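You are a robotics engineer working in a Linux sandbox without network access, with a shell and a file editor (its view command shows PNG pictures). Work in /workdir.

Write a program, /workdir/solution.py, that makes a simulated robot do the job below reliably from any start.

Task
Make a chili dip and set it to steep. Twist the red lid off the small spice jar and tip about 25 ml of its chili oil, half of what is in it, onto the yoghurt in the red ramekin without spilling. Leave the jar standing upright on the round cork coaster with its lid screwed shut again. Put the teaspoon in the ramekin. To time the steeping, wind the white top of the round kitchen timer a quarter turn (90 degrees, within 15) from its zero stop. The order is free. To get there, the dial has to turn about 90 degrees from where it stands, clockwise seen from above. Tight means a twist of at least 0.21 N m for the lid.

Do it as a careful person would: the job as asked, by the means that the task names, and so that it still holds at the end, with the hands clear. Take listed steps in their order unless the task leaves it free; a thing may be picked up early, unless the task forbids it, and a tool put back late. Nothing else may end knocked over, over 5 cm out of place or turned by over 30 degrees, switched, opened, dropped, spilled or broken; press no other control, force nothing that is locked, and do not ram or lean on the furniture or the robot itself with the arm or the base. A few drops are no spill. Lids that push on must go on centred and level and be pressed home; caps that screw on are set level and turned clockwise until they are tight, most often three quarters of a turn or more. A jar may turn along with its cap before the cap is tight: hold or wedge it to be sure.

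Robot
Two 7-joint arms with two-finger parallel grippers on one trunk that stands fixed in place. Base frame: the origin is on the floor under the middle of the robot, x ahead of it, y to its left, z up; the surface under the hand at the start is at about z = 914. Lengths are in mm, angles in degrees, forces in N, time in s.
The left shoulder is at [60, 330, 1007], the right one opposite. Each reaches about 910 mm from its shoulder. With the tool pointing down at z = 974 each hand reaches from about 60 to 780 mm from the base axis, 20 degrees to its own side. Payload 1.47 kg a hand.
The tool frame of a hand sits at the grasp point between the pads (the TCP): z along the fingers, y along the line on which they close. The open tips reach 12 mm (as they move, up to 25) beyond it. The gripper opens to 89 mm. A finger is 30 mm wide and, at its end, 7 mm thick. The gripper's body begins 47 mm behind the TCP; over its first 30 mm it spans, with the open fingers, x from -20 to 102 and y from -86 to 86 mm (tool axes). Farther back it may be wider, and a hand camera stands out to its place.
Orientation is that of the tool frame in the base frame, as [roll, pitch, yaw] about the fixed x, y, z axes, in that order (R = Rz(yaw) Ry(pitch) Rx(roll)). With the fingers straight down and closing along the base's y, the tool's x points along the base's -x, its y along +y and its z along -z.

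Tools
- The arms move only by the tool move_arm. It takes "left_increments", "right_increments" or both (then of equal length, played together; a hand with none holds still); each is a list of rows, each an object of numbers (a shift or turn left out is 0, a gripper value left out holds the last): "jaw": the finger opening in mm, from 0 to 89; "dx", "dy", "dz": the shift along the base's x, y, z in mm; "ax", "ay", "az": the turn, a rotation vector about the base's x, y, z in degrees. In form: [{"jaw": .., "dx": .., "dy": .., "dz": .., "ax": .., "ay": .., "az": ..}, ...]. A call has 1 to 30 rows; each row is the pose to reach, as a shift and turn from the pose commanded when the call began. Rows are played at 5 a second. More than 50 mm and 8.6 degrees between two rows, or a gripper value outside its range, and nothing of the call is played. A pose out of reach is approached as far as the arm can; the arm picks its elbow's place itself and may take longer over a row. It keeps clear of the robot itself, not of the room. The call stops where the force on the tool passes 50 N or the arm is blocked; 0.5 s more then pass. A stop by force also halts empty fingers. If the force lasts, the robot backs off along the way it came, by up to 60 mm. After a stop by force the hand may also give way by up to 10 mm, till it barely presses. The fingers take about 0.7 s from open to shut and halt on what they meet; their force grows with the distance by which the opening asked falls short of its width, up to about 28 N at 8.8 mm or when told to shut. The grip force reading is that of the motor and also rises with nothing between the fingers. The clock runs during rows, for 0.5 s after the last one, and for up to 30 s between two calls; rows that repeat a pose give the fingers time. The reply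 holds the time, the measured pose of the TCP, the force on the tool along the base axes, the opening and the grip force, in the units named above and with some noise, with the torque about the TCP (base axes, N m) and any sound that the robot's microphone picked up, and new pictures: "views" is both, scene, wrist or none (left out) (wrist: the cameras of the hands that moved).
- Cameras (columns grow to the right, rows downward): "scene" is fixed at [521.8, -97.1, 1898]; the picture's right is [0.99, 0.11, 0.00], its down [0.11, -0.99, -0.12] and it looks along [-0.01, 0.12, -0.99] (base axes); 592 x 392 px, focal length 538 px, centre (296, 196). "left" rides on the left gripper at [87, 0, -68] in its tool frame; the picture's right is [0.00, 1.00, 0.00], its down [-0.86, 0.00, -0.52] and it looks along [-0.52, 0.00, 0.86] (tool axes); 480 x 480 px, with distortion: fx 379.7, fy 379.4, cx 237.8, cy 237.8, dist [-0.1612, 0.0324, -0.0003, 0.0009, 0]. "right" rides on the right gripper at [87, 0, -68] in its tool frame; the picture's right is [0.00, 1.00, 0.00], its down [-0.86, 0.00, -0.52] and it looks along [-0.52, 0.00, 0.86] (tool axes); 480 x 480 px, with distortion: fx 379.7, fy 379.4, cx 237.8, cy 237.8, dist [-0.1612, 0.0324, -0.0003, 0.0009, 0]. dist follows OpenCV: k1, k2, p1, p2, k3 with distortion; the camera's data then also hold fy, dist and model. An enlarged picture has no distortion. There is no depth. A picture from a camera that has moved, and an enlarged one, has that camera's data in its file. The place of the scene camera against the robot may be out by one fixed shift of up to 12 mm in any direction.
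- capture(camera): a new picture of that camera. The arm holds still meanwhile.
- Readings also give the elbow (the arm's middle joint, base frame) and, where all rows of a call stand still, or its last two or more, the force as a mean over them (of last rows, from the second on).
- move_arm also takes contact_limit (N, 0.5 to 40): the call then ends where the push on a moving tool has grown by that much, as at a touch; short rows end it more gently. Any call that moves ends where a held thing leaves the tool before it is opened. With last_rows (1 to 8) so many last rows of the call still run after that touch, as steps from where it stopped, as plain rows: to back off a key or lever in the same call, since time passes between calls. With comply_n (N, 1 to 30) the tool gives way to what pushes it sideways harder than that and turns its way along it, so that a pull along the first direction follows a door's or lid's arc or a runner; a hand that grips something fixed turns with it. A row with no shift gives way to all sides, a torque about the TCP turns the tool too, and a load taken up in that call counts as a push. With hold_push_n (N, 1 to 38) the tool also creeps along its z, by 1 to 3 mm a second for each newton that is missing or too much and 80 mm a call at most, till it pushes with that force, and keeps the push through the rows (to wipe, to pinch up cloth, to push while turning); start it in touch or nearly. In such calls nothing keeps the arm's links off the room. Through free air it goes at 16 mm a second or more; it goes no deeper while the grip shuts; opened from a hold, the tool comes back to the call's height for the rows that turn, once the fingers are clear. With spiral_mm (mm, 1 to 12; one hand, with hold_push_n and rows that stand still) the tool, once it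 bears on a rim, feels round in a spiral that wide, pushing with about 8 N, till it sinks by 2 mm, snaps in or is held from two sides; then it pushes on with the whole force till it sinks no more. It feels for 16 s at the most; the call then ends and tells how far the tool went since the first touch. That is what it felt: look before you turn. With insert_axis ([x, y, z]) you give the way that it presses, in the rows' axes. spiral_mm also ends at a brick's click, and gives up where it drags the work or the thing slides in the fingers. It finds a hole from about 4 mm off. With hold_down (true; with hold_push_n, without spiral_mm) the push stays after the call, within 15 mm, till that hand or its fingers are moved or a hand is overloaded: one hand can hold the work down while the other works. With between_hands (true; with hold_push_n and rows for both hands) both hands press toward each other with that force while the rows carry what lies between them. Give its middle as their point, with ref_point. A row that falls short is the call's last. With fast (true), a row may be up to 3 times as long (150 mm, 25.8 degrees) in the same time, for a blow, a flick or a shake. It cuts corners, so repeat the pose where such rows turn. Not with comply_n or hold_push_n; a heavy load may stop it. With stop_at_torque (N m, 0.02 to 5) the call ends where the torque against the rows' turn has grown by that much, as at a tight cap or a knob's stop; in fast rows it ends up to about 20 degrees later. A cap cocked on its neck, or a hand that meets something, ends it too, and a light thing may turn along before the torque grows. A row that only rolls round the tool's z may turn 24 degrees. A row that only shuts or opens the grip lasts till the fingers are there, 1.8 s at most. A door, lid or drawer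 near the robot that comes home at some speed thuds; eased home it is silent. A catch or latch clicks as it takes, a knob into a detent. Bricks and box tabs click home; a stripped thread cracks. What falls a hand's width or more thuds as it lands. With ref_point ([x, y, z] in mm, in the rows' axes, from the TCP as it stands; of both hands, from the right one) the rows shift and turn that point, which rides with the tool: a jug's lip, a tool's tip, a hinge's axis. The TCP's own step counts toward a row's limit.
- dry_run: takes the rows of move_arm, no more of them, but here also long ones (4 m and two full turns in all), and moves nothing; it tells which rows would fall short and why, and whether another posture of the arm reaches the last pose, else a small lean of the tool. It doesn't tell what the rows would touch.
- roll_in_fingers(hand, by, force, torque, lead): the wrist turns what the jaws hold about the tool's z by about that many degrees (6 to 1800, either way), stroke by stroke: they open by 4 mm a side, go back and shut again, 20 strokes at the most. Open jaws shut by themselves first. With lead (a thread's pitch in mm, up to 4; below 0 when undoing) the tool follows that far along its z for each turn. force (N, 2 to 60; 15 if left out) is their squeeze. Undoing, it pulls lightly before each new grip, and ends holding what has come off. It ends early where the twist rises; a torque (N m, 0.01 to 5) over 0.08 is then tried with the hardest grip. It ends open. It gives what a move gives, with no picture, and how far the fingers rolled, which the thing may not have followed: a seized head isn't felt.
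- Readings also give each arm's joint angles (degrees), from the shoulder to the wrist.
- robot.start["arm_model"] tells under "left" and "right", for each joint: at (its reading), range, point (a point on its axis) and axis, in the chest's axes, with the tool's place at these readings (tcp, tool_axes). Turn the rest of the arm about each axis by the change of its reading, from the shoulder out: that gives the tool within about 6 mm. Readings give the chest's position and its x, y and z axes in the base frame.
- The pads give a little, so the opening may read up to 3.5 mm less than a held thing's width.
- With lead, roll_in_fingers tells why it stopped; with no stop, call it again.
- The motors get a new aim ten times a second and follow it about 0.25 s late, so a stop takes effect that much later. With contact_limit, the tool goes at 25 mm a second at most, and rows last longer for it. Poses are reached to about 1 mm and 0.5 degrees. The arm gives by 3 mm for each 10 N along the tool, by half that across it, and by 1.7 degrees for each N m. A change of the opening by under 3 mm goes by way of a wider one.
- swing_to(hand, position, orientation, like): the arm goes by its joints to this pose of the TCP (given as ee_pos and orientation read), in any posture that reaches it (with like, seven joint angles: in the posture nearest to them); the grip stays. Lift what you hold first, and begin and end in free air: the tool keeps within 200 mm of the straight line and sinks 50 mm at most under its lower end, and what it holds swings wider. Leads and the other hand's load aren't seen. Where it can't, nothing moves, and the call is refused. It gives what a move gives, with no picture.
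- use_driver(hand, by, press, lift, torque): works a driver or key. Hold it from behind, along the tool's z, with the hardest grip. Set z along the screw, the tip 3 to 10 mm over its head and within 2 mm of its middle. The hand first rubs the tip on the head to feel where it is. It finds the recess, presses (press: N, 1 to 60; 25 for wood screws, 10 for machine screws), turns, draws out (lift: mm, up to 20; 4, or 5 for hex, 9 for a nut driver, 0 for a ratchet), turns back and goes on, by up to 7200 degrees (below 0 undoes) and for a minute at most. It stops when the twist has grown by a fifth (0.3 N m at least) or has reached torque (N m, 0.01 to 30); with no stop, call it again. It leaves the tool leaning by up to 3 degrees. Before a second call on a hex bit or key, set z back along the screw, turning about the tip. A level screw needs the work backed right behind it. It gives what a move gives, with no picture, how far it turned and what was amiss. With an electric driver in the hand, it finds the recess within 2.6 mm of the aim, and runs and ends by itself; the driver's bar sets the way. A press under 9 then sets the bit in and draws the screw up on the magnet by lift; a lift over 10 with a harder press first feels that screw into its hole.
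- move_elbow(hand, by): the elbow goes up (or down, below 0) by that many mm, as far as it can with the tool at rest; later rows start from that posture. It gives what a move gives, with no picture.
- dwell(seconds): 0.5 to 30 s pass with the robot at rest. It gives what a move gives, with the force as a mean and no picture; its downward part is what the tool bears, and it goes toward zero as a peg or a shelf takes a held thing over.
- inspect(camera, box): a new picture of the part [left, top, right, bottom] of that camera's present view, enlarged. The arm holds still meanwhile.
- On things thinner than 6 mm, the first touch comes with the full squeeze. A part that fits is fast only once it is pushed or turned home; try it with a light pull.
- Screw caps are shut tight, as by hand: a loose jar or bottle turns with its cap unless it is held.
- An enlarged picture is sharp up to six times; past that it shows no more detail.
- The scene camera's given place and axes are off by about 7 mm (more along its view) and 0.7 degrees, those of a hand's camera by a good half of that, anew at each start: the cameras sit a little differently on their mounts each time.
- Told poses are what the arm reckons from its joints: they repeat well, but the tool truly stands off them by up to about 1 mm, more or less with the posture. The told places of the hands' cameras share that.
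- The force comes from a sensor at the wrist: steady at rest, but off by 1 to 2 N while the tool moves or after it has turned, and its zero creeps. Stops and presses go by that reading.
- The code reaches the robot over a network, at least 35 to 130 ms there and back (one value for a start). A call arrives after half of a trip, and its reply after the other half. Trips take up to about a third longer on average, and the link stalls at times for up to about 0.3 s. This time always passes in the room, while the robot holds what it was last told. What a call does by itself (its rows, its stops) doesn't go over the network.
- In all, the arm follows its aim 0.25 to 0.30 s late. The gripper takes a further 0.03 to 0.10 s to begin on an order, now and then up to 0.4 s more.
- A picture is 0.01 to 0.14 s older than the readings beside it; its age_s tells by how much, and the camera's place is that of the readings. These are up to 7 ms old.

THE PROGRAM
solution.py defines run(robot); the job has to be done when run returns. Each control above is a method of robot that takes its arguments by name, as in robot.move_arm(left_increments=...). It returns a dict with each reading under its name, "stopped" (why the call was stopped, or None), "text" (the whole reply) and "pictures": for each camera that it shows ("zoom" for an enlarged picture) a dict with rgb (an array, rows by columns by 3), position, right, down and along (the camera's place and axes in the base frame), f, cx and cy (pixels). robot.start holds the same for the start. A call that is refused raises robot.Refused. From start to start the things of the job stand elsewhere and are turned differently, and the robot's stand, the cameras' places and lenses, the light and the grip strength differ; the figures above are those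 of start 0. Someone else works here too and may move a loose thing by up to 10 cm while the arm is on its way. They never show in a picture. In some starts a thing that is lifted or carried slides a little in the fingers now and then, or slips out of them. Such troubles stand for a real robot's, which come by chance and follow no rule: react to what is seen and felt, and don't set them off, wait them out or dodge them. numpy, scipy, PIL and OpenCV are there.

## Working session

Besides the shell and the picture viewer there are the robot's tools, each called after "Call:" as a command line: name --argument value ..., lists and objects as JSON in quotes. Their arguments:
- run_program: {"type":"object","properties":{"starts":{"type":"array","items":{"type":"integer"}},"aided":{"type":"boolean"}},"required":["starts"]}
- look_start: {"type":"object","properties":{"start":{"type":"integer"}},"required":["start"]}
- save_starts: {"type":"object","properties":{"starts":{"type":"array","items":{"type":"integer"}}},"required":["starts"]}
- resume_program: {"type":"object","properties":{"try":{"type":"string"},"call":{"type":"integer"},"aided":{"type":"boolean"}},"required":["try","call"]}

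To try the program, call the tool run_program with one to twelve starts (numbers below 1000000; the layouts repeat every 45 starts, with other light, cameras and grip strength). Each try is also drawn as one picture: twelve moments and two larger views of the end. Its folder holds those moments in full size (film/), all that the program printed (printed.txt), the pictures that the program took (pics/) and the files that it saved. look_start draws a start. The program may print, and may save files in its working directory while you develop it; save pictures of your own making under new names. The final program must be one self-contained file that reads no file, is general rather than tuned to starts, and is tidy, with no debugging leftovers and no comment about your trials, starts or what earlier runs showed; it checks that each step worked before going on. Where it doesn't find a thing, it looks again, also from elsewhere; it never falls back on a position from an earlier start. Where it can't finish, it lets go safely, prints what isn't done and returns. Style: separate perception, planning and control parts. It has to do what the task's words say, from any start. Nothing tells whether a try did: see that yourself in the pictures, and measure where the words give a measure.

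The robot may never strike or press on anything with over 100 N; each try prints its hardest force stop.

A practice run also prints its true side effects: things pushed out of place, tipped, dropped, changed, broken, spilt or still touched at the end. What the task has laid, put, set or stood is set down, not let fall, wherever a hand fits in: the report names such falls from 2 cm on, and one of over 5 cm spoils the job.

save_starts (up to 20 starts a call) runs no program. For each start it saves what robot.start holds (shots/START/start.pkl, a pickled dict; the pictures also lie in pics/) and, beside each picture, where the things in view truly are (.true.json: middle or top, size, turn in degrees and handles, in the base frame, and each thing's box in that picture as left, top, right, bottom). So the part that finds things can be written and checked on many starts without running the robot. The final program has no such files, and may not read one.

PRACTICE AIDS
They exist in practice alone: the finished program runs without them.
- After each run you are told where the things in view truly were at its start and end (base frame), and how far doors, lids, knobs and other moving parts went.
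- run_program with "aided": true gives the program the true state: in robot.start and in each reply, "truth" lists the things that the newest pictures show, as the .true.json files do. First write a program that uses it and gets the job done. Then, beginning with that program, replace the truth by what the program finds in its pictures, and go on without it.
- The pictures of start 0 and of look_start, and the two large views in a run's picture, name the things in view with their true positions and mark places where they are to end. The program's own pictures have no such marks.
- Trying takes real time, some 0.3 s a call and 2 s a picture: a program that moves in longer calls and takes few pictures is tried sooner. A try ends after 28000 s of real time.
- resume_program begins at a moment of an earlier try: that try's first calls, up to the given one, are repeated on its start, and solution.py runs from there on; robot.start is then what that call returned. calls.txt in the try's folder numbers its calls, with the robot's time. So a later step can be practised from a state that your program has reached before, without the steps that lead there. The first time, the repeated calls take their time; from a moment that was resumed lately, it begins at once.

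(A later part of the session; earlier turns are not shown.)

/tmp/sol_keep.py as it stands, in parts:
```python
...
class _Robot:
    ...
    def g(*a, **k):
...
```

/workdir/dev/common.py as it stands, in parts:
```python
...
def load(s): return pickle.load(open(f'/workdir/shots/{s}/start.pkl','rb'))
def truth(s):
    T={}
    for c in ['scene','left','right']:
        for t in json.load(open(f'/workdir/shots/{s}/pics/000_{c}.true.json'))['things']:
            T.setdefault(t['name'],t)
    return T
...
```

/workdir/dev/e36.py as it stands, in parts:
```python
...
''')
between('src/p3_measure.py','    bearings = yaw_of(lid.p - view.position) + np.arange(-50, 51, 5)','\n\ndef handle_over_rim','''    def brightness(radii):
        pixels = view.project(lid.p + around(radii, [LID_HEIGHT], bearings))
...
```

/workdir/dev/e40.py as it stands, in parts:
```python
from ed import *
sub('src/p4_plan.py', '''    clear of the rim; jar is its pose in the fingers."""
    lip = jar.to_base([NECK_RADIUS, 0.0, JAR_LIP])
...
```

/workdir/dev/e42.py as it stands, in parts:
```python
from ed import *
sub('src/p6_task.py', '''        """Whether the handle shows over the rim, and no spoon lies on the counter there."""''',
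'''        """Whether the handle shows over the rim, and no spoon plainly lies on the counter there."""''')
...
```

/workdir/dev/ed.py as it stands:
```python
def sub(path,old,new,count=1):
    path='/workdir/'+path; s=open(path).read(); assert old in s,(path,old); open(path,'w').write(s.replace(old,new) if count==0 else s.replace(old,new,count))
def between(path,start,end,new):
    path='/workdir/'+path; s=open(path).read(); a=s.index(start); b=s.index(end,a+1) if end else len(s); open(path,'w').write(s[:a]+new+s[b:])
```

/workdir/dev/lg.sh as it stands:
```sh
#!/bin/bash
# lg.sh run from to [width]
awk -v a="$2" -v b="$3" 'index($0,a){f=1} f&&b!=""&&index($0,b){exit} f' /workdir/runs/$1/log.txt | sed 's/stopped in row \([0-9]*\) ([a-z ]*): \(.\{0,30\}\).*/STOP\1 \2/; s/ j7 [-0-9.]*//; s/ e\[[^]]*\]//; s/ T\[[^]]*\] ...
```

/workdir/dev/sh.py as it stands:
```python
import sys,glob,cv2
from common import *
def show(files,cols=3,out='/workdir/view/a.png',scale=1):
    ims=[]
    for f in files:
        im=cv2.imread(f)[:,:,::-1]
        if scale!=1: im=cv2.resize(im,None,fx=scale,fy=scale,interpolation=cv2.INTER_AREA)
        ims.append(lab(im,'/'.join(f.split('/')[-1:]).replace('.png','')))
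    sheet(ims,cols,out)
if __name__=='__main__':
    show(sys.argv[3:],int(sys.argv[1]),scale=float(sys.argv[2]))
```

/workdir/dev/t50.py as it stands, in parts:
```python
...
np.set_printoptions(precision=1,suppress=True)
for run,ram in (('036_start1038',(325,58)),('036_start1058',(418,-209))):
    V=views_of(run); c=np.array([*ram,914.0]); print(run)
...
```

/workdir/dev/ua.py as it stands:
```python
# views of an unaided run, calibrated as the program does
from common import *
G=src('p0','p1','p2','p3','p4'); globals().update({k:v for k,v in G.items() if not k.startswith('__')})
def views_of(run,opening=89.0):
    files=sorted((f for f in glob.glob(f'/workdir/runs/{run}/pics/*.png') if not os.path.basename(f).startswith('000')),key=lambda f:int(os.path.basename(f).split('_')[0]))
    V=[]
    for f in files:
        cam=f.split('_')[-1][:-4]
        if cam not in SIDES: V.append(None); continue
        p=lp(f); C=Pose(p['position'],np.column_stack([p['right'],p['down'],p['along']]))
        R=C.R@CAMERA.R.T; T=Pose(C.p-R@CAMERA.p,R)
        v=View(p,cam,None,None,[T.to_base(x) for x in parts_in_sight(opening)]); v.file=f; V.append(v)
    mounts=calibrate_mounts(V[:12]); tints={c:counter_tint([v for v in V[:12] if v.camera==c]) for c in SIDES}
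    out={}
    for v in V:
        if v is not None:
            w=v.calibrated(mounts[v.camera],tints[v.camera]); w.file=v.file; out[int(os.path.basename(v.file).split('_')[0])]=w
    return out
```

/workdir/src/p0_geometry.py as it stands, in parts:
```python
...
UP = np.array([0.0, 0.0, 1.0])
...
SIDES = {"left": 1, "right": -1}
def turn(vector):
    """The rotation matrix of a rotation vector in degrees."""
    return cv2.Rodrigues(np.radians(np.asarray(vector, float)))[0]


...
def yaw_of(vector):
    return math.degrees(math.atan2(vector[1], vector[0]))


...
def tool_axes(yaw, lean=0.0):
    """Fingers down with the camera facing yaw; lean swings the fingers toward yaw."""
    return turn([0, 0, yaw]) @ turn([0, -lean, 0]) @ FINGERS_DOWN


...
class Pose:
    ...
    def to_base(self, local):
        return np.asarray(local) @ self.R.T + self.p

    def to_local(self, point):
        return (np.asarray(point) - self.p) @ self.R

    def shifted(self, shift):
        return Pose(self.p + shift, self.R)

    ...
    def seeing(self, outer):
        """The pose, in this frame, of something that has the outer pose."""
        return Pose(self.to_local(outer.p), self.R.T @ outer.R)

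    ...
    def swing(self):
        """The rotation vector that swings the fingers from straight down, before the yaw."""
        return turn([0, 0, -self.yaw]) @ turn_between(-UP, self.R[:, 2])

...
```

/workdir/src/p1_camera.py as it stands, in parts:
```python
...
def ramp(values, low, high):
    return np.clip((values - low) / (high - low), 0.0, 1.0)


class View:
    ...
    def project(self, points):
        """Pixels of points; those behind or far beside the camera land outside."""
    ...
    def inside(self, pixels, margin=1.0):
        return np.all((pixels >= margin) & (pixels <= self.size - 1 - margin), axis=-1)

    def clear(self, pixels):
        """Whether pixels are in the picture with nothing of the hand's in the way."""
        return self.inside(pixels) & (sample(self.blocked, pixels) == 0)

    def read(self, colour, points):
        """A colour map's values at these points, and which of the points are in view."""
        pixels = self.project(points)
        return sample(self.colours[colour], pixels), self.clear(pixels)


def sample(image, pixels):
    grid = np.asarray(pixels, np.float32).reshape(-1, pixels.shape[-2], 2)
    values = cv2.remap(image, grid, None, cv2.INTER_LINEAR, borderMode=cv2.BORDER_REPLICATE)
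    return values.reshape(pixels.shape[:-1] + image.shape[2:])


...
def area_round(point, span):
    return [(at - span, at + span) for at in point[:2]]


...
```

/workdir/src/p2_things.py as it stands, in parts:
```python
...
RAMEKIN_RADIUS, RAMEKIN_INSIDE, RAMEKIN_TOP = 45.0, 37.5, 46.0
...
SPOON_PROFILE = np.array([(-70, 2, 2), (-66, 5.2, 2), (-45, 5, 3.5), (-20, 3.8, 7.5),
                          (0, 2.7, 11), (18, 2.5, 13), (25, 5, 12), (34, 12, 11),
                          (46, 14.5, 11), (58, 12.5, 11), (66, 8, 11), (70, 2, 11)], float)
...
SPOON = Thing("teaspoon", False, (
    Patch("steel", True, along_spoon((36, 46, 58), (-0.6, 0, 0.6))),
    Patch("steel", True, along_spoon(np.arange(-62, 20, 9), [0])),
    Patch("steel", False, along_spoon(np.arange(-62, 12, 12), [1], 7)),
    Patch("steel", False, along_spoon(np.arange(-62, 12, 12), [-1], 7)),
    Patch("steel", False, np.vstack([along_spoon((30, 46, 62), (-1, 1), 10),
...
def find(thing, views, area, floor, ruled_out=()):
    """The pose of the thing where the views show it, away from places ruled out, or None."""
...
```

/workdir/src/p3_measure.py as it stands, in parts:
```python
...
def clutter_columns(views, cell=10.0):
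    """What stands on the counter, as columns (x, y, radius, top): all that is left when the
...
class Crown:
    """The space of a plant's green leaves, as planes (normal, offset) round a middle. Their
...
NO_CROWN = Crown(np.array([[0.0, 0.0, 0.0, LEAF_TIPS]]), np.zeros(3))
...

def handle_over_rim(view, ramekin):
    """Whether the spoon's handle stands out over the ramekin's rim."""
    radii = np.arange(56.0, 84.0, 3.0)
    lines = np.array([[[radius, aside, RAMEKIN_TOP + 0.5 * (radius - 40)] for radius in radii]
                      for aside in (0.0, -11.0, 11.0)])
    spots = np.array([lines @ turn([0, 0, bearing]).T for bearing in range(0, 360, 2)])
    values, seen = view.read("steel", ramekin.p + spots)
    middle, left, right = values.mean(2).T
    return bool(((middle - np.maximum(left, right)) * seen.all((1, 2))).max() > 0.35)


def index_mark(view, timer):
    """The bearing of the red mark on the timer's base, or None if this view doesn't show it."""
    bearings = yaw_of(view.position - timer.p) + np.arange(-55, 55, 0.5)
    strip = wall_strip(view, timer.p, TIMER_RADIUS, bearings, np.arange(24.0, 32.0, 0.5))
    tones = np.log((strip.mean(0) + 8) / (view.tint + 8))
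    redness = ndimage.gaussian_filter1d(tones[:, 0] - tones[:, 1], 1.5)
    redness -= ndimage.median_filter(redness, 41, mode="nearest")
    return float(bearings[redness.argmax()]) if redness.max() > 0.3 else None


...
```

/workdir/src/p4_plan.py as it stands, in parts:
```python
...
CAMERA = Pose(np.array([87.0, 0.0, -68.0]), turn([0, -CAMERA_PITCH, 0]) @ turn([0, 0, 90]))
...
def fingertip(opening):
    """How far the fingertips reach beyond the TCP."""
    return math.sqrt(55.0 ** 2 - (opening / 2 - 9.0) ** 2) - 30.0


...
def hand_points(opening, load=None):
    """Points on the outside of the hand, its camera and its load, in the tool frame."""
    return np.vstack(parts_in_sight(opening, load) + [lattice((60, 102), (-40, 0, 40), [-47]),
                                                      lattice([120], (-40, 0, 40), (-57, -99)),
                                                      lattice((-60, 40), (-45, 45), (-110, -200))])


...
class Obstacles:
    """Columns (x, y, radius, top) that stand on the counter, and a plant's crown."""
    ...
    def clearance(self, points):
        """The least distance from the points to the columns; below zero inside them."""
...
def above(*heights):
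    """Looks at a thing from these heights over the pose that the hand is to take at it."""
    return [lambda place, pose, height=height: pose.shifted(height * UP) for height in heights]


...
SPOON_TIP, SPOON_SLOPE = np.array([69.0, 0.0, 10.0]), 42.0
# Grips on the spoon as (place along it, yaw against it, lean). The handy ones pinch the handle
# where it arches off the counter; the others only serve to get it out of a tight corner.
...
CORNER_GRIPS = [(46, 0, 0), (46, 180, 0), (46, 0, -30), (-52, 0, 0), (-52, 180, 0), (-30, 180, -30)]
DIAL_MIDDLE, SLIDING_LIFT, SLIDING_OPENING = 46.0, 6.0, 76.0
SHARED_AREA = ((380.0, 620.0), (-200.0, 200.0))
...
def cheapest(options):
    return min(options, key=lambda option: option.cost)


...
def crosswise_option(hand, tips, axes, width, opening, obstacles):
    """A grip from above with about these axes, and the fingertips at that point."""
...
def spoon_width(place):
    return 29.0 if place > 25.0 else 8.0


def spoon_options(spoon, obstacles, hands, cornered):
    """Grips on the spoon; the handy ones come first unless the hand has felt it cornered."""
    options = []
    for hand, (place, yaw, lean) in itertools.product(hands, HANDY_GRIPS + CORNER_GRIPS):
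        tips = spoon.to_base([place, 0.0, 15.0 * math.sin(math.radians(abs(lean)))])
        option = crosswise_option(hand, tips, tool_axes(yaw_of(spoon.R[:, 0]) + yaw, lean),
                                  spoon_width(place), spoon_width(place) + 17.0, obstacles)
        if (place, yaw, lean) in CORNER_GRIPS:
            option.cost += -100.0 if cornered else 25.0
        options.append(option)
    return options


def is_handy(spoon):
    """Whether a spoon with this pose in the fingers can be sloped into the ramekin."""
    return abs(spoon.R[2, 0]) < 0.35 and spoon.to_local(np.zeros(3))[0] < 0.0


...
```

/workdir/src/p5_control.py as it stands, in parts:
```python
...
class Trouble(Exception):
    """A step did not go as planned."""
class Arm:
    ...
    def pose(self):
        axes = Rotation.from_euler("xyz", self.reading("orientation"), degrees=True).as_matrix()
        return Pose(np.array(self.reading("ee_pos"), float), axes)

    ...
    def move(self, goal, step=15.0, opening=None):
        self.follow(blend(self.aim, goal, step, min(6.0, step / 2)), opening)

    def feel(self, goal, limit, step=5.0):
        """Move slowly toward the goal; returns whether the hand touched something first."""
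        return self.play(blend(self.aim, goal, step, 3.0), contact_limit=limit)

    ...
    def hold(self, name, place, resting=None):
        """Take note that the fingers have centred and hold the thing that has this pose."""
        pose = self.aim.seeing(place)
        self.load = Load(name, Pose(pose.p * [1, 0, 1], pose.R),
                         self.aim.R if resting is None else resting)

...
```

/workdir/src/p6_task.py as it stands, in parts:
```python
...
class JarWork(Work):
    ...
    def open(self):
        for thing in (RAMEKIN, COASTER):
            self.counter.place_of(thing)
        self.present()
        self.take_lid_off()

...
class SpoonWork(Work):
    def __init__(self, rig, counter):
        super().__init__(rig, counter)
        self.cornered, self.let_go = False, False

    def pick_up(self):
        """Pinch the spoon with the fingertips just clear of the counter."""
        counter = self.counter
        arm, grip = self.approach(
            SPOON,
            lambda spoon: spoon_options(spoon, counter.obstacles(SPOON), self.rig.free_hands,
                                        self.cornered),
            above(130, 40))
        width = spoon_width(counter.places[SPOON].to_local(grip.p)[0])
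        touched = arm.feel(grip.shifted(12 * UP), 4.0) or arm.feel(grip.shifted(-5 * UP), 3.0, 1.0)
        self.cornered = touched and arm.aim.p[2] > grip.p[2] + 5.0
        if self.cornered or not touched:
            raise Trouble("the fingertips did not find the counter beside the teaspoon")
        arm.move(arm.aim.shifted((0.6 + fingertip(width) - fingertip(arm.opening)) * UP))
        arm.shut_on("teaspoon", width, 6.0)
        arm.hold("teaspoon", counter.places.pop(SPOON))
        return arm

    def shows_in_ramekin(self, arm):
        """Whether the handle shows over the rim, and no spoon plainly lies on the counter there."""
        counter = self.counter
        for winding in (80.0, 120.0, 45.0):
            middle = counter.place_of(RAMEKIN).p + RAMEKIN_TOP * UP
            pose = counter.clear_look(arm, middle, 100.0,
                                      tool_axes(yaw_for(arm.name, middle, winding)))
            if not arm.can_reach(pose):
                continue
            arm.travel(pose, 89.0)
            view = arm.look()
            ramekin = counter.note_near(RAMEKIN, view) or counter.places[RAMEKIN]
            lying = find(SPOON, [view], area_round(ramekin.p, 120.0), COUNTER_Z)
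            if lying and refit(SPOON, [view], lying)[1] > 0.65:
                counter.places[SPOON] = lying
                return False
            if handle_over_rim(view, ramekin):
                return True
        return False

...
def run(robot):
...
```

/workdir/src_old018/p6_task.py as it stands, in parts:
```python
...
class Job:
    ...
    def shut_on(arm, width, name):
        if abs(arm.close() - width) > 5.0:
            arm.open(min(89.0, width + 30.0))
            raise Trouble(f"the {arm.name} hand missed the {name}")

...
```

```bash
cd /workdir; dev/lg.sh 035_start932 "> put_in_ramekin" "> lower_into" 200 | grep -v "^< note\|capture\|^< clear_look\|inspect\|dry" | head -70; grep -h "missed the teaspoon" runs/0*/log.txt | wc -l; grep -l "missed the teaspoon" runs/0*/log.txt
```

```text
> put_in_ramekin()
> pick_up()
> approach(teaspoon, (.,.))
< choose = (right,opt(90 P[ 754.7 -241.3 938.6]y-89s[6. 0.7] w96 m15))
 176 t314 r n17 p[754.5, -241.0, 1068.2] o[165.1, -1.5, 91.2] F[0.1, -0.2, -0.1] w88.8 j[ 19 40 -23 51 16 77]
 179 t317 r n2 p[754.4, -240.9, 1068.7] o[165.0, -1.5, 91.2] F[0.1, -0.1, 0.0] w24.8 j[ 19 39 -23 51 16 77]
 180 t322 r n19 {'contact_limit': 6.0} p[753.9, -240.7, 979.3] o[172.5, -0.7, 90.8] F[0.1, 0.2, 0.4] w24.8 j[ 19 46 -24 52 18 77]
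< approach = (right,P[ 754.3 -238.6 938.6]y-89s[6. 0.7])
 183 t325 r n6 {'contact_limit': 4.0} p[754.2, -238.5, 950.9] o[174.2, -0.7, 90.7] F[0.1, -0.2, 0.0] w24.8 j[ 19 48 -24 53 18 76]
 184 t328 r n17 {'contact_limit': 3.0} p[754.4, -238.8, 941.0] o[174.3, -0.6, 90.7] F[-0.1, 0.2, 0.7] w24.8 j[ 19 48 -23 54 18 74] STOP14 the force on the tool changed 
 185 t329 r n1 p[754.4, -238.8, 941.0] o[174.3, -0.7, 90.7] F[-0.3, 0.2, 0.5] w24.8 j[ 19 48 -23 54 18 74]
 186 t330 r n3 p[754.6, -238.8, 942.8] o[174.2, -0.6, 90.7] F[-0.2, 0.3, 3.0] w0.0 j[ 19 48 -24 54 18 74]
 187 t332 r n2 p[753.8, -238.7, 944.3] o[174.1, -0.5, 90.8] F[-0.1, 0.0, 4.1] w25.2 j[ 20 48 -24 54 18 74]
! pick_up Trouble('the right hand missed the teaspoon')
> withdraw()
 188 t332 l n1 p[269.7, 399.9, 1249.9] o[179.8, 0.0, -109.7] F[-0.1, 0.2, -0.1] w88.3 j[ 32 -41 -20 98 -15 120]
 189 t334 r n2 p[754.1, -238.9, 945.0] o[174.2, -0.5, 90.7] F[-0.1, 0.3, 0.1] w40.0 j[ 19 48 -23 54 18 75]
 190 t337 r n10 p[744.5, -240.4, 1040.8] o[169.4, -1.2, 90.5] F[0.0, 0.3, -0.2] w40.0 j[ 20 41 -24 52 16 79]
 191 t341 r n17 p[269.9, -400.2, 1249.8] o[179.9, -0.2, 109.9] F[0.0, 0.3, 0.0] w40.0 j[ 27 -40 -19 99 -14 119]
> put_in_ramekin()
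> pick_up()
> approach(teaspoon, (.,.))
< choose = (right,opt(83 P[ 754.3 -238.6 938.6]y-89s[6. 0.7] w97 m15))
 193 t345 r n16 p[754.4, -238.8, 1068.7] o[164.5, -1.9, 90.6] F[-0.2, -0.1, 0.4] w88.3 j[ 20 38 -23 53 16 75]
 MOVED teaspoon [ 757. -292. 921.] -> [ 745. -293. 921.] tilt 18
< choose = (right,opt(72 P[ 740.5 -251.9 942.9]y91s[-6.8 29.4] w276 m14))
 197 t353 r n30 p[741.7, -250.0, 1075.8] o[-166.3, -24.6, -72.3] F[0.0, 0.1, -0.1] w88.3 j[ 48 43 -60 65 18 68]
 198 t355 r n6 p[740.2, -251.9, 1072.7] o[-161.8, -27.4, -96.7] F[0.0, -0.1, 0.0] w88.3 j[ 44 52 -64 52 17 80]
 201 t358 r n2 p[740.1, -251.8, 1072.8] o[-161.8, -27.4, -96.7] F[-0.1, 0.2, 0.0] w25.2 j[ 44 52 -64 52 17 80]
 202 t363 r n19 {'contact_limit': 6.0} p[739.9, -249.2, 982.8] o[-170.6, -28.9, -92.0] F[-0.1, 0.0, 0.1] w25.2 j[ 43 59 -62 52 20 81]
< approach = (right,P[ 739.6 -250.6 942.9]y92s[-6.8 29.4])
 205 t366 r n6 {'contact_limit': 4.0} p[738.6, -251.0, 954.9] o[-172.4, -29.0, -90.8] F[-0.1, -0.1, 0.1] w25.2 j[ 44 60 -61 55 20 78]
 206 t369 r n17 {'contact_limit': 3.0} p[739.4, -250.5, 945.2] o[-172.4, -29.0, -90.7] F[0.0, -0.2, 0.7] w25.2 j[ 44 60 -61 56 20 77] STOP14 the force on the tool changed 
 207 t370 r n1 p[739.4, -250.5, 945.3] o[-172.3, -29.0, -90.8] F[-0.1, 0.0, 0.2] w25.2 j[ 44 60 -61 56 20 77]
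 208 t371 r n3 p[739.4, -250.2, 946.0] o[-172.3, -29.0, -90.8] F[0.1, 0.5, 0.8] w0.0 j[ 44 60 -61 56 20 77]
 209 t373 r n2 p[739.4, -250.2, 946.1] o[-172.3, -29.0, -90.8] F[-0.1, 0.0, 0.1] w24.8 j[ 44 60 -61 56 20 77]
! pick_up Trouble('the right hand missed the teaspoon')
> withdraw()
 210 t374 l n1 p[269.8, 399.9, 1249.9] o[179.8, 0.0, -109.7] F[0.0, 0.4, 0.2] w88.3 j[ 32 -41 -20 98 -15 120]
 211 t375 r n2 p[739.4, -250.2, 946.1] o[-172.3, -29.0, -90.8] F[0.1, -0.1, 0.0] w40.0 j[ 44 60 -61 56 20 77]
 212 t378 r n11 p[726.3, -201.9, 1033.0] o[-165.9, -28.0, -93.7] F[0.1, 0.1, -0.1] w40.0 j[ 48 55 -63 51 18 83]
 213 t384 r n30 p[376.8, -353.8, 1209.4] o[-177.2, -6.9, 63.0] F[-0.1, 0.1, 0.0] w40.0 j[ 88 -55 -40 97 -33 118]
 214 t387 r n10 p[269.5, -399.6, 1250.0] o[179.9, -0.2, 110.1] F[0.0, 0.1, 0.0] w40.0 j[ 93 -62 -23 93 -34 142]
 215 t389 SWING_TO right p[269.2, -399.8, 1249.9] j[24.7, -39.9, -17.9, 98.7, -13.2, 119.2, -105.9]
> put_in_ramekin()
> pick_up()
> approach(teaspoon, (.,.))
< choose = (right,opt(64 P[ 740.4 -240.8 938.7]y-87s[2.5 0.2] w94 m12))
 217 t394 r n16 p[740.4, -240.4, 1068.9] o[167.4, -1.0, 93.6] F[-0.1, 0.0, 0.2] w88.8 j[ 19 38 -21 52 14 79]
 MOVED teaspoon [ 745. -293. 921.] -> [ 748. -293. 921.] tilt 5
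 220 t396 r n2 p[740.1, -240.5, 1068.6] o[167.4, -1.0, 93.6] F[0.2, -0.1, -0.1] w24.8 j[ 19 38 -21 53 14 79]
 221 t401 r n19 {'contact_limit': 6.0} p[740.5, -240.0, 979.1] o[175.6, -0.3, 96.9] F[-0.1, 0.1, 0.2] w24.8 j[ 16 46 -19 51 14 80]
< approach = (right,P[ 740.6 -240.1 938.7]y-83s[2.5 0.2])
 224 t404 r n6 {'contact_limit': 4.0} p[740.8, -240.2, 951.1] o[177.2, -0.4, 97.0] F[-0.2, 0.0, -0.1] w24.8 j[ 18 48 -22 52 17 79]
 225 t407 r n17 {'contact_limit': 3.0} p[740.5, -239.9, 940.3] o[177.3, -0.4, 96.9] F[0.1, 0.1, 0.6] w24.8 j[ 18 48 -21 54 16 78] STOP15 the force on the tool changed 
 226 t408 r n1 p[740.5, -239.9, 940.3] o[177.2, -0.4, 96.9] F[0.1, 0.1, 0.0] w24.8 j[ 18 48 -21 54 16 78]
 227 t409 r n3 p[740.6, -240.3, 942.7] o[177.4, -0.2, 96.9] F[0.0, 0.2, 1.3] w0.0 j[ 18 48 -21 53 16 78] STOP1 the held thing left the tool; 
! pick_up Trouble('the right hand was stopped: STOP1 the held thing left the tool; 
> withdraw()
 228 t410 l n1 p[269.7, 399.9, 1249.9] o[179.8, 0.0, -109.7] F[0.1, 0.2, -0.3] w88.3 j[ 32 -41 -20 98 -15 120]
 229 t412 r n2 p[740.6, -240.3, 944.0] o[177.4, -0.2, 97.0] F[0.6, -0.1, 2.4] w30.0 j[ 18 48 -21 53 16 78]
 230 t414 r n11 p[736.5, -240.7, 1042.3] o[170.9, -0.2, 97.0] F[0.3, -0.1, -0.2] w30.0 j[ 18 40 -21 52 14 81]
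 231 t418 r n17 p[269.8, -400.1, 1249.4] o[179.7, -0.2, 110.1] F[0.1, 0.0, -0.1] w30.0 j[ 24 -40 -18 99 -13 119]
> put_in_ramekin()
> pick_up()
> approach(teaspoon, (.,.))
< choose = (right,opt(52 P[ 740.6 -240.1 938.7]y-83s[2.5 0. ] w91 m12))
 233 t423 r n16 p[741.1, -240.4, 1068.3] o[167.3, -0.3, 96.8] F[0.2, 0.1, -0.3] w88.8 j[ 18 38 -21 52 14 79]
 MOVED teaspoon [ 748. -293. 921.] -> [ 734. -296. 921.] tilt 5
< choose = (right,opt(34 P[ 726.8 -266.7 938.8]y-76s[0. 0.] w81 m17))
5
runs/022_start39/log.txt
runs/035_start932/log.txt
```

View /workdir/runs/037_start1161/film.png

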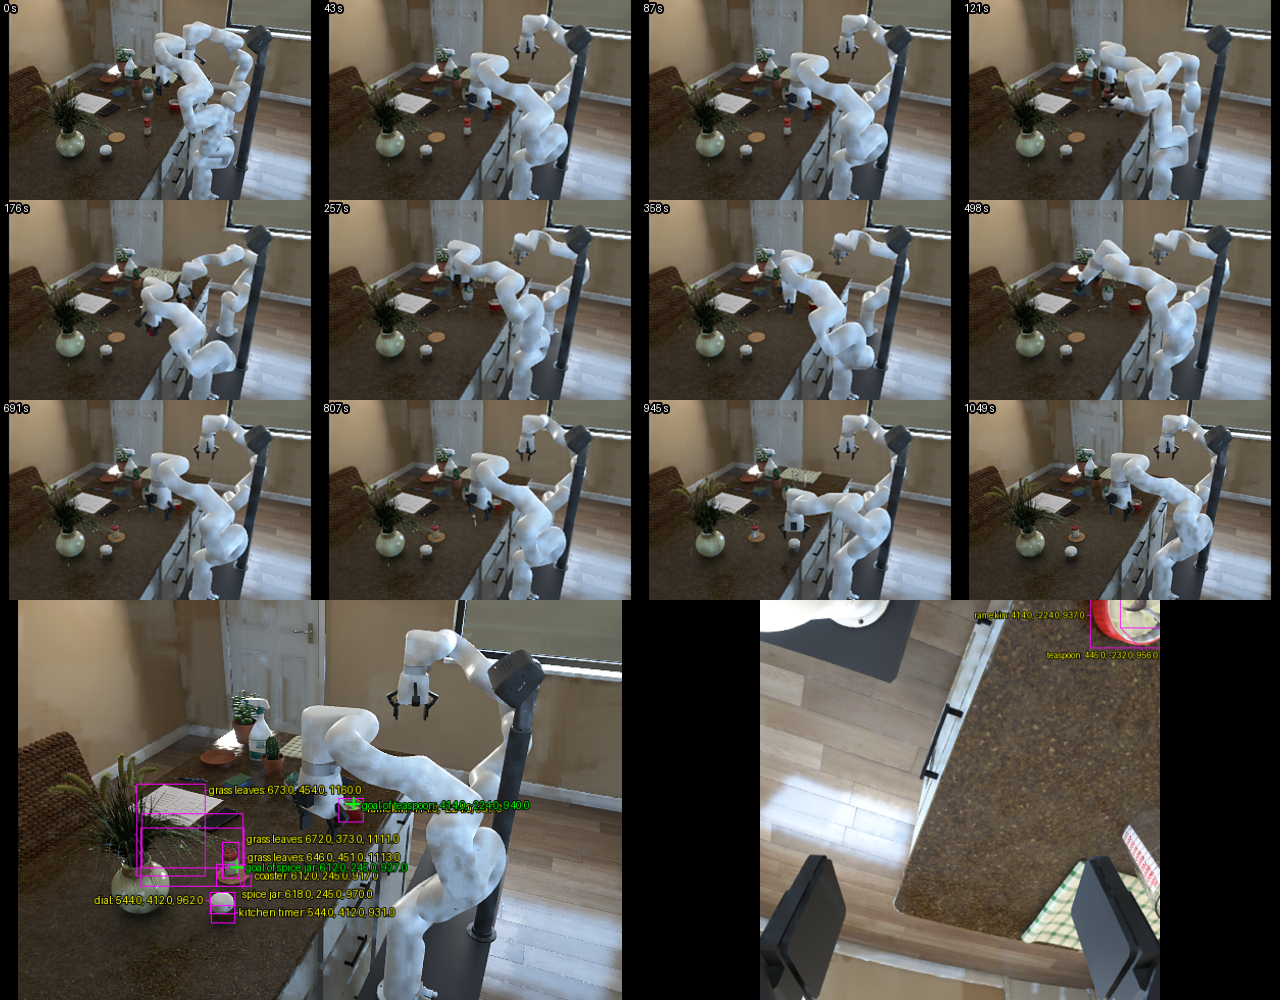

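```bash
cd /workdir/dev; cat > t52.py <<'EOF'
from ua import *
from sh import show
np.set_printoptions(precision=1,suppress=True)
def tool(v):
    p=v.picture; C=Pose(p['position'],np.column_stack([p['right'],p['down'],p['along']])); R=C.R@CAMERA.R.T; return Pose(C.p-R@CAMERA.p,R)
V=views_of('037_start1164'); F=[]
for n,v in V.items():
    T=tool(v)
    if n>150 and v.camera=='right' and T.p[0]>690:
        s=find(SPOON,[v],area_round(T.p,150),914.0)
        print(n,T.p,round(T.yaw),T.swing,'spoon',s and (s.p,round(yaw_of(s.R[:,0])),s.to_local(T.p)))
        if T.p[2]<1000: F.append(v.file)
S=[v for n,v in V.items()][:12]
pickle.dump((clutter_columns(S),),open('c1164.pkl','wb'))
V=views_of('037_start1155') if 0 else None
fs=sorted(glob.glob('/workdir/runs/037_start1155/pics/*.png'),key=lambda f:int(os.path.basename(f).split('_')[0]))
print([os.path.basename(f) for f in fs[34:52]])
show(F[:4]+fs[40:48],4,scale=0.8)
EOF
python3 t52.py; grep -n "capture\|inspect" ../runs/037_start1164/calls.txt | sed -n 28,36p | tr '\n' ' '; echo; sed -n 108,135p ../runs/037_start1161/calls.txt | tr '\n' ';'; echo; cd ..; for f in $(grep -l "lid slipped" runs/0*/log.txt); do echo $f; grep -B2 -m1 "lid slipped" $f | grep " l n" | tail -1 | cut -c1-60; awk '/lid slipped/{f=1} f&&/note\(lid/&&!/None/{print substr($0,length($0)-70); exit}' $f; done
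```

```text
197 [ 746.  -246.1 1073.6] 89 [-18.5  27.7   0. ] spoon (array([ 751.9, -304.8,  914. ]), 95, array([ 59. ,   1. , 159.6]))
202 [ 744.1 -246.8  984. ] 92 [-9. 29.  0.] spoon (array([ 751.9, -305.4,  914. ]), 95, array([59.1,  3.1, 70. ]))
218 [ 744.7 -247.3 1072.7] 90 [-16.6  28.5   0. ] spoon (array([ 783.8, -309.7,  914. ]), 107, array([ 71. ,  19.2, 158.7]))
222 [ 763.5 -243.1 1072.9] 102 [-15.   31.4   0. ] spoon (array([ 782.1, -300.8,  914. ]), 107, array([ 60.6,   1. , 158.9]))
227 [ 759.9 -247.7  982.9] 108 [-4.9 30.3  0. ] spoon (array([ 782.2, -301. ,  914. ]), 107, array([57.6,  5.8, 68.9]))
243 [ 763.7 -244.8 1073.2] 103 [-14.6  31.8   0. ] spoon (array([ 799.1, -295.1,  914. ]), 105, array([ 57.6,  21.5, 159.2]))
248 [ 780.8 -236.5 1072.4] 99 [-21.1  31.3   0. ] spoon (array([ 799.2, -293.7,  914. ]), 105, array([ 60. ,   3. , 158.4]))
252 [ 780.4 -240.4  982.5] 103 [-11.5  30.9   0. ] spoon (array([ 799.2, -293.6,  914. ]), 101, array([55.8,  7.9, 68.5]))
268 [ 779.7 -240.7 1072.6] 101 [-18.8  31.7   0. ] spoon (array([ 821.7, -288.5,  914. ]), 115, array([ 61. ,  17.9, 158.6]))
273 [ 794.7 -238.8 1072.4] 111 [-16.2  34.3   0. ] spoon (array([ 821.7, -287.7,  914. ]), 115, array([ 55.7,   3.7, 158.4]))
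277 [ 794.4 -235.5  982.7] 113 [-9.3 32.5  0. ] spoon (array([ 820.7, -286.5,  914. ]), 115, array([57.4,  2.1, 68.7]))
293 [ 794.1 -237.4 1072.6] 112 [-15.5  34.3   0. ] spoon (array([ 827. , -288.9,  914. ]), 114, array([ 60.4,   8.9, 158.6]))
297 [ 800.9 -235.2  982.5] 111 [-11.2  32.9   0. ] spoon (array([ 826.7, -289. ,  914. ]), 114, array([59.7,  1.5, 68.5]))
314 [ 798.7 -234.8 1071.8] 110 [-18.4  34.2   0. ] spoon (array([ 813.7, -298.8,  914. ]), 102, array([ 65.7,   1.9, 157.8]))
318 [ 795.2 -242.2 1072.1] 95 [-25.5  29.9   0. ] spoon (array([ 813.8, -299. ,  914. ]), 102, array([ 59.4,   6.6, 158.1]))
322 [ 795.3 -241.3  981.9] 97 [-17.6  30.3   0. ] spoon (array([ 813.2, -299.3,  914. ]), 102, array([60.6,  5.2, 67.9]))
['204_left.png', '212_left.png', '216_left.png', '220_left.png', '223_left.png', '233_right.png', '237_right.png', '242_right.png', '250_right.png', '254_right.png', '259_right.png', '265_left.png', '268_left.png', '272_left.png', '275_left.png', '278_left.png', '282_left.png', '287_right.png']
147:147 280.2 s capture 150:150 285.6 s capture 158:158 298.0 s capture 164:164 312.1 s capture 168:168 319.2 s capture 183:183 352.4 s capture 187:187 356.0 s capture 191:191 363.4 s capture 206:206 396.4 s capture 
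108 210.6 s inspect;109 214.4 s move_arm;110 219.2 s move_arm;111 220.3 s dwell;112 220.3 s capture;113 222.9 s move_arm;114 224.2 s move_arm;115 226.8 s move_arm;116 233.4 s move_arm;117 234.4 s move_arm;118 236.9 s swing_to;119 243.5 s move_arm;120 246.7 s move_arm;121 247.5 s move_arm;122 248.4 s move_arm;123 251.6 s move_arm;124 252.7 s dwell;125 252.7 s capture;126 256.9 s move_arm;127 258.0 s dwell;128 258.0 s capture;129 261.8 s move_arm;130 262.9 s dwell;131 262.9 s capture;132 265.5 s move_arm;133 266.5 s dwell;134 266.6 s capture;135 270.6 s move_arm;
runs/024_start41/log.txt
   113 t234 l n17  p[487.9, 75.5, 1245.0] o[176.7, 2.1, 93.6
runs/029_start14/log.txt
   100 t208 l n16  p[456.2, -85.1, 971.0] o[-179.9, -17.5, -
< note(lid) = P[462.9 -75.7 914. ]y0z[ 0.   0.  57.3]
runs/033_start7/log.txt
   182 t332 l n17  p[427.7, 171.6, 1189.0] o[-179.8, -0.1, 8
< note(lid) = P[448.7 191.1 914. ]y0z[ 0.   0.  57.3]
```

View /workdir/view/a.png

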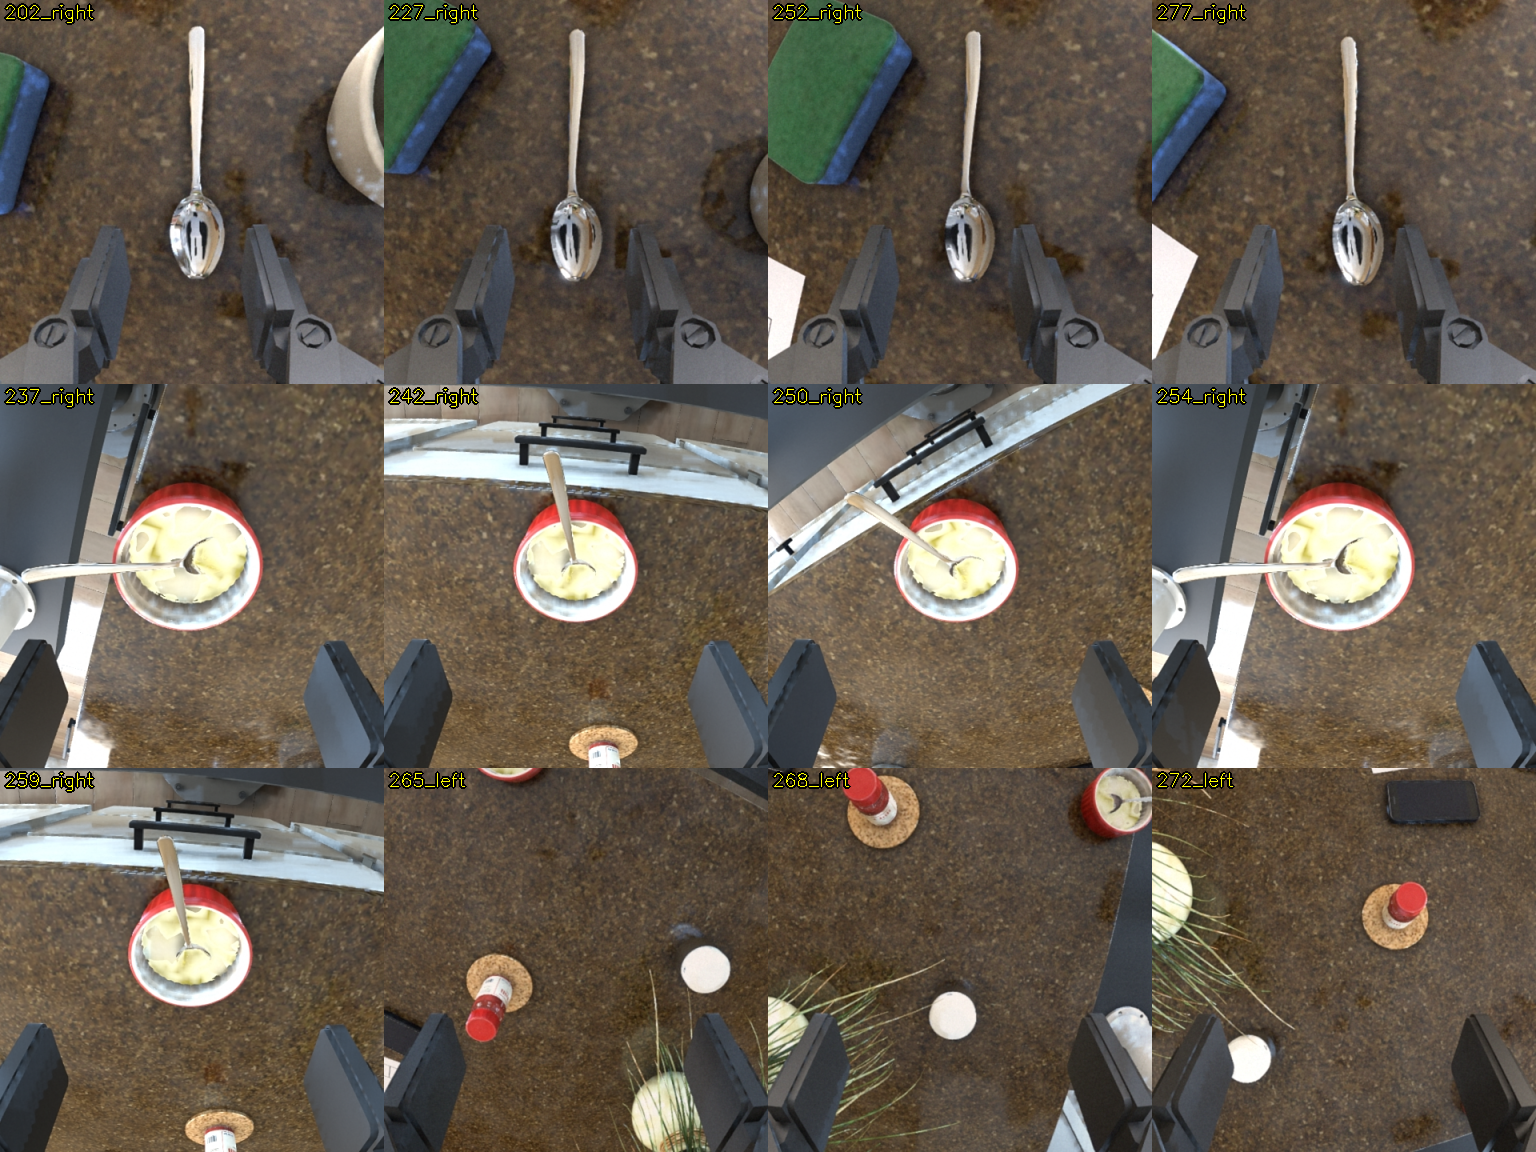

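```bash
cd /workdir; cp -r src src_037; cat > dev/e43.py <<'EOF'
from ed import *
between('src/p4_plan.py', '# Grips on the spoon as', 'DIAL_MIDDLE,', '''# Grips on the spoon as (place along it, lean toward its bowl). The handy ones pinch the handle
# where it arches off the counter; the others only serve to get it out of a tight corner.
HANDY_GRIPS = [(-20, 0), (-28, 0)]
CORNER_GRIPS = [(4, 0), (46, 0), (-52, 0), (2, 30), (36, 30), (-8, -30)]
''')
between('src/p4_plan.py', 'def spoon_options', 'def is_handy', '''def pinch_overlap(place, lean, option):
    """How far the spoon stands up beside the higher fingertip once the lower has touched down."""
    height = np.interp(place + 15.0 * np.sign(lean), SPOON_PROFILE[:, 0], SPOON_PROFILE[:, 2])
    return height - (option.opening + spoon_width(place)) / 2 * abs(option.pose.R[2, 1])


def spoon_options(spoon, obstacles, hands, failed):
    """Grips on the spoon; those like the failed poses, given in its frame, come last."""
    options = []
    for hand, (place, lean), flip in itertools.product(hands, HANDY_GRIPS + CORNER_GRIPS, (1, -1)):
        tips = spoon.to_base([place, 0.0, 15.0 * math.sin(math.radians(abs(lean)))])
        axes = tool_axes(yaw_of(flip * spoon.R[:, 0]), -flip * lean)
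        option = crosswise_option(hand, tips, axes, spoon_width(place), spoon_width(place) + 17.0,
                                  obstacles)
        grip = spoon.seeing(option.pose)
        option.cost += (25.0 * ((place, lean) in CORNER_GRIPS)
                        + 25.0 * max(0.0, 5.0 - pinch_overlap(place, lean, option))
                        + 100.0 * sum(np.linalg.norm(grip.p - other.p) < 12.0 for other in failed))
        options.append(option)
    return options


''')
sub('src/p4_plan.py', 'return 29.0 if place > 25.0 else 8.0', 'return 29.0 if place > 25.0 else 7.5')
sub('src/p6_task.py', 'self.cornered, self.let_go = False, False', 'self.failed_grips, self.let_go = [], False')
between('src/p6_task.py', '''                                        self.cornered),''', '''        arm.hold("teaspoon"''', '''                                        self.failed_grips),
            above(130, 40))
        self.failed_grips.append(counter.places[SPOON].seeing(grip))
        width = spoon_width(self.failed_grips[-1].p[0])
        touched = arm.feel(grip.shifted(12 * UP), 4.0) or arm.feel(grip.shifted(-5 * UP), 3.0, 1.0)
        if not touched or arm.aim.p[2] > grip.p[2] + 5.0:
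            raise Trouble("the fingertips did not find the counter beside the teaspoon")
        arm.move(arm.aim.shifted((0.6 + fingertip(width) - fingertip(arm.opening)) * UP))
        arm.shut_on("teaspoon", width, 6.0)
        self.failed_grips.clear()
''')
between('src/p3_measure.py', 'def handle_over_rim', 'def index_mark', '''def handle_over_rim(view, ramekin):
    """Whether the spoon's handle stands out over the ramekin's rim, as a stripe whose colour
    differs from that on either side."""
    radii = np.arange(50.0, 84.0, 2.0)
    lines = np.array([[[radius, aside, RAMEKIN_TOP + 0.5 * (radius - 40)] for radius in radii]
                      for aside in (0.0, -9.0, 9.0)])
    pixels = view.project(ramekin.p + np.array([lines @ turn([0, 0, bearing]).T
                                                for bearing in range(360)]))
    tones = np.log(sample(cv2.GaussianBlur(view.rgb.astype(np.float32), (0, 0), 2.0), pixels) + 8)
    middle, left, right = np.moveaxis(tones, 1, 0)
    contrast = np.sqrt(np.maximum(((middle - left) * (middle - right)).sum(-1), 0.0))
    stripes = ramp(contrast, 0.2, 0.6).mean(1) * view.clear(pixels).all((1, 2))
    return bool(stripes.max() > 0.6)


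''')
EOF
cd dev; python3 e43.py; grep -h "n3 .*w[0-9]\.[0-9] " ../runs/03[15]*/log.txt | sed 's/.* w\([0-9.]*\) .*/\1/' | sort -n | uniq -c | tr '\n' ';'; echo
cat > t53.py <<'EOF'
# the handle test on views with and without the spoon in the ramekin
from ua import *
import re,multiprocessing as mp
src_=open('/workdir/src/p3_measure.py').read()
a=src_.index('def handle_over_rim'); b=src_.index('def index_mark')
exec(src_[a:b].replace('bool(stripes.max() > 0.6)','float(stripes.max())').replace('handle_over_rim','hscore'),G)
R={'036_start1035':(426,-172),'036_start1038':(325,58),'036_start1041':(437,-209),'036_start1043':(567,-185),'036_start1046':(405,-1),'036_start1053':(349,24),'036_start1054':(430,-209),'036_start1055':(381,-36),'036_start1059':(423,-168),'036_start1060':(334,-160),'037_start1155':(290,-59),'037_start1162':(337,37),'037_start1134':(641,-57),'037_start1160':(322,-156),'037_start1157':(364,-183),'037_start1163':(401,-218),'037_start1141':(395,-375),'037_start1153':(464,-208),'037_start1129':(473,-285),'037_start1147':(596,-79),'037_start1164':(445,-122)}
def job(run):
    V=views_of(run); c=np.array([*R[run],914.0]); r=Pose(c,np.eye(3)); out=[]
    for k,(n,v) in enumerate(V.items()):
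        if n>300: break
        if v.inside(v.project(c+46*UP),90) and np.linalg.norm(v.position-c)<420 and (k<12 or n>190): out.append(f"{'tour' if k<12 else ''}{n}:{G['hscore'](v,r):.2f}")
    return run[4:]+' '+' '.join(out)
with mp.Pool(4) as p:
    for l in p.imap(job,R): print(l)
EOF
nproc; time python3 t53.py
```

```text
      3 0.0;      5 7.9;     11 8.0;      4 8.1;      1 8.2;      1 8.3;      2 8.4;      1 8.5;      1 8.7;      1 8.9;
2
start1035 tour31:0.10 219:0.24 226:0.23 241:1.00
start1038 211:0.18 219:0.21 232:1.00 241:1.00 251:1.00
start1041 tour46:0.11 238:0.34 253:1.00
start1043 219:0.22 226:0.24 239:1.00
start1046 tour6:0.19 tour31:0.12 247:0.23 255:0.24 268:1.00
start1053 210:0.21 224:1.00
start1054 225:0.29 233:0.13 246:1.00
start1055 tour31:0.10 222:1.00
start1059 tour31:0.29 229:1.00
start1060 tour31:0.10 228:0.28 236:0.27 250:1.00
start1155 212:0.40 220:0.38 233:0.47 237:1.00 242:0.85 250:0.46 254:0.98 259:0.85
start1162 216:0.21 231:1.00
start1134 247:0.17 260:1.00
start1160 tour31:0.15 255:0.33 268:1.00
start1157 236:0.10 244:0.08 257:1.00
start1163 tour51:0.12 240:1.00
start1141 tour51:0.24 212:0.46 219:0.31 232:1.00
start1153 197:0.17 210:0.20 223:1.00
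start1129 tour46:0.12 213:0.23 221:0.24 234:1.00
start1147 236:0.19 249:1.00
start1164 tour31:0.11
real	1m5.210s
user	2m1.456s
sys	0m4.234s
```

```bash
cd /workdir/dev; cat > t54.py <<'EOF'
# which spoon grip is chosen on each layout
from ua import *
np.set_printoptions(precision=1,suppress=True)
import re
seen=set()
def show(name,sp,clutter,crown):
    obs=Obstacles(clutter,crown); failed=[]; out=[]
    for k in range(3):
        o=cheapest(spoon_options(sp,obs,SIDES,failed)); g=sp.seeing(o.pose); failed.append(g)
        room=obs.clearance(o.pose.to_base(hand_points(o.opening)))
        out.append(f"{o.hand[0]} c{o.cost:.0f} x{g.p[0]:.0f} sw{o.pose.swing[:2].round()} room{room:.0f}")
        if k==0 and o.cost<25: return
    print(name,sp.p[:2],round(yaw_of(sp.R[:,0])),' | '.join(out))
for d in sorted(glob.glob('/workdir/runs/0[23]*/dev.pkl'))[::-1]:
    st=int(d.split('start')[1].split('/')[0])%45
    if st in seen: continue
    D=pickle.load(open(d,'rb'))
    if 'crown' not in D or not len(D['clutter']): continue
    try: T=truth(st)['teaspoon']
    except Exception: continue
    seen.add(st); sp=Pose(np.array([*T['centre'][:2],914.0]),turn([0,0,T['yaw']]))
    show(st,sp,D['clutter'],Crown(*D['crown']))
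print(len(seen),'layouts')
cl,=pickle.load(open('c1164.pkl','rb')); cl=cl[np.linalg.norm(cl[:,:2]-(752,-305),axis=1)<260]
cl=cl[np.linalg.norm(cl[:,:2]-(654,36),axis=1)>70]
for p,y in (((752,-305),95),((782,-301),107),((813,-299),102)): show(1164,Pose(np.array([*p,914.0]),turn([0,0,y])),cl,NO_CROWN)
print([ (k,t.get('size')) for k,t in truth(39).items() if 'succ' in k])
EOF
python3 t54.py
```

```text
36 [ 650. -103.] -137 r c31 x46 sw[0. 0.] room26 | r c32 x14 sw[-0. 30.] room23 | r c38 x-20 sw[0. 0.] room31
32 [ 757. -292.] -90 r c94 x-20 sw[5. 0.] room-7 | r c112 x14 sw[ 6. 30.] room-6 | r c114 x46 sw[ 4. -0.] room-7
29 [ 619. -175.] 65 r c30 x-28 sw[0. 0.] room6 | r c32 x4 sw[0. 0.] room22 | r c84 x-52 sw[0. 0.] room15
4 [ 730. -244.] -83 r c37 x-20 sw[0. 0.] room4 | r c67 x4 sw[0. 0.] room2 | r c107 x46 sw[ 0. -0.] room-9
13 [ 716. -286.] 80 r c46 x-28 sw[0. 0.] room1 | r c82 x14 sw[-7. 28.] room5 | r c82 x47 sw[-10.  26.] room18
15 [ 654. -128.] 11 l c31 x-20 sw[  0. -30.] room26 | r c60 x4 sw[0. 0.] room5 | l c83 x-31 sw[-9. -8.] room39
26 [659. -45.] 62 r c39 x-28 sw[0. 0.] room3 | r c99 x-52 sw[0. 0.] room8 | r c101 x4 sw[0. 0.] room-8
39 [ 752. -305.] 95 r c54 x48 sw[-6. 30.] room18 | r c71 x-28 sw[ 4. -0.] room-2 | r c76 x14 sw[-5. 30.] room4
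37 [ 737. -264.] 72 r c70 x-20 sw[0. 0.] room-6 | r c89 x45 sw[-5. -2.] room2 | r c97 x12 sw[-16.  22.] room12
41 layouts
1164 [ 752. -305.] 95 r c71 x-28 sw[ 4. -0.] room-2 | r c79 x14 sw[-5. 30.] room3 | r c86 x48 sw[-6. 30.] room3
1164 [ 782. -301.] 107 r c111 x15 sw[  4. -31.] room-7 | r c116 x49 sw[-4. 31.] room-9 | r c149 x-19 sw[11. -3.] room-12
1164 [ 813. -299.] 102 r c163 x15 sw[-16.  31.] room-11 | r c215 x-19 sw[-18.   3.] room-11 | r c256 x47 sw[-15.   2.] room-6
[]
```

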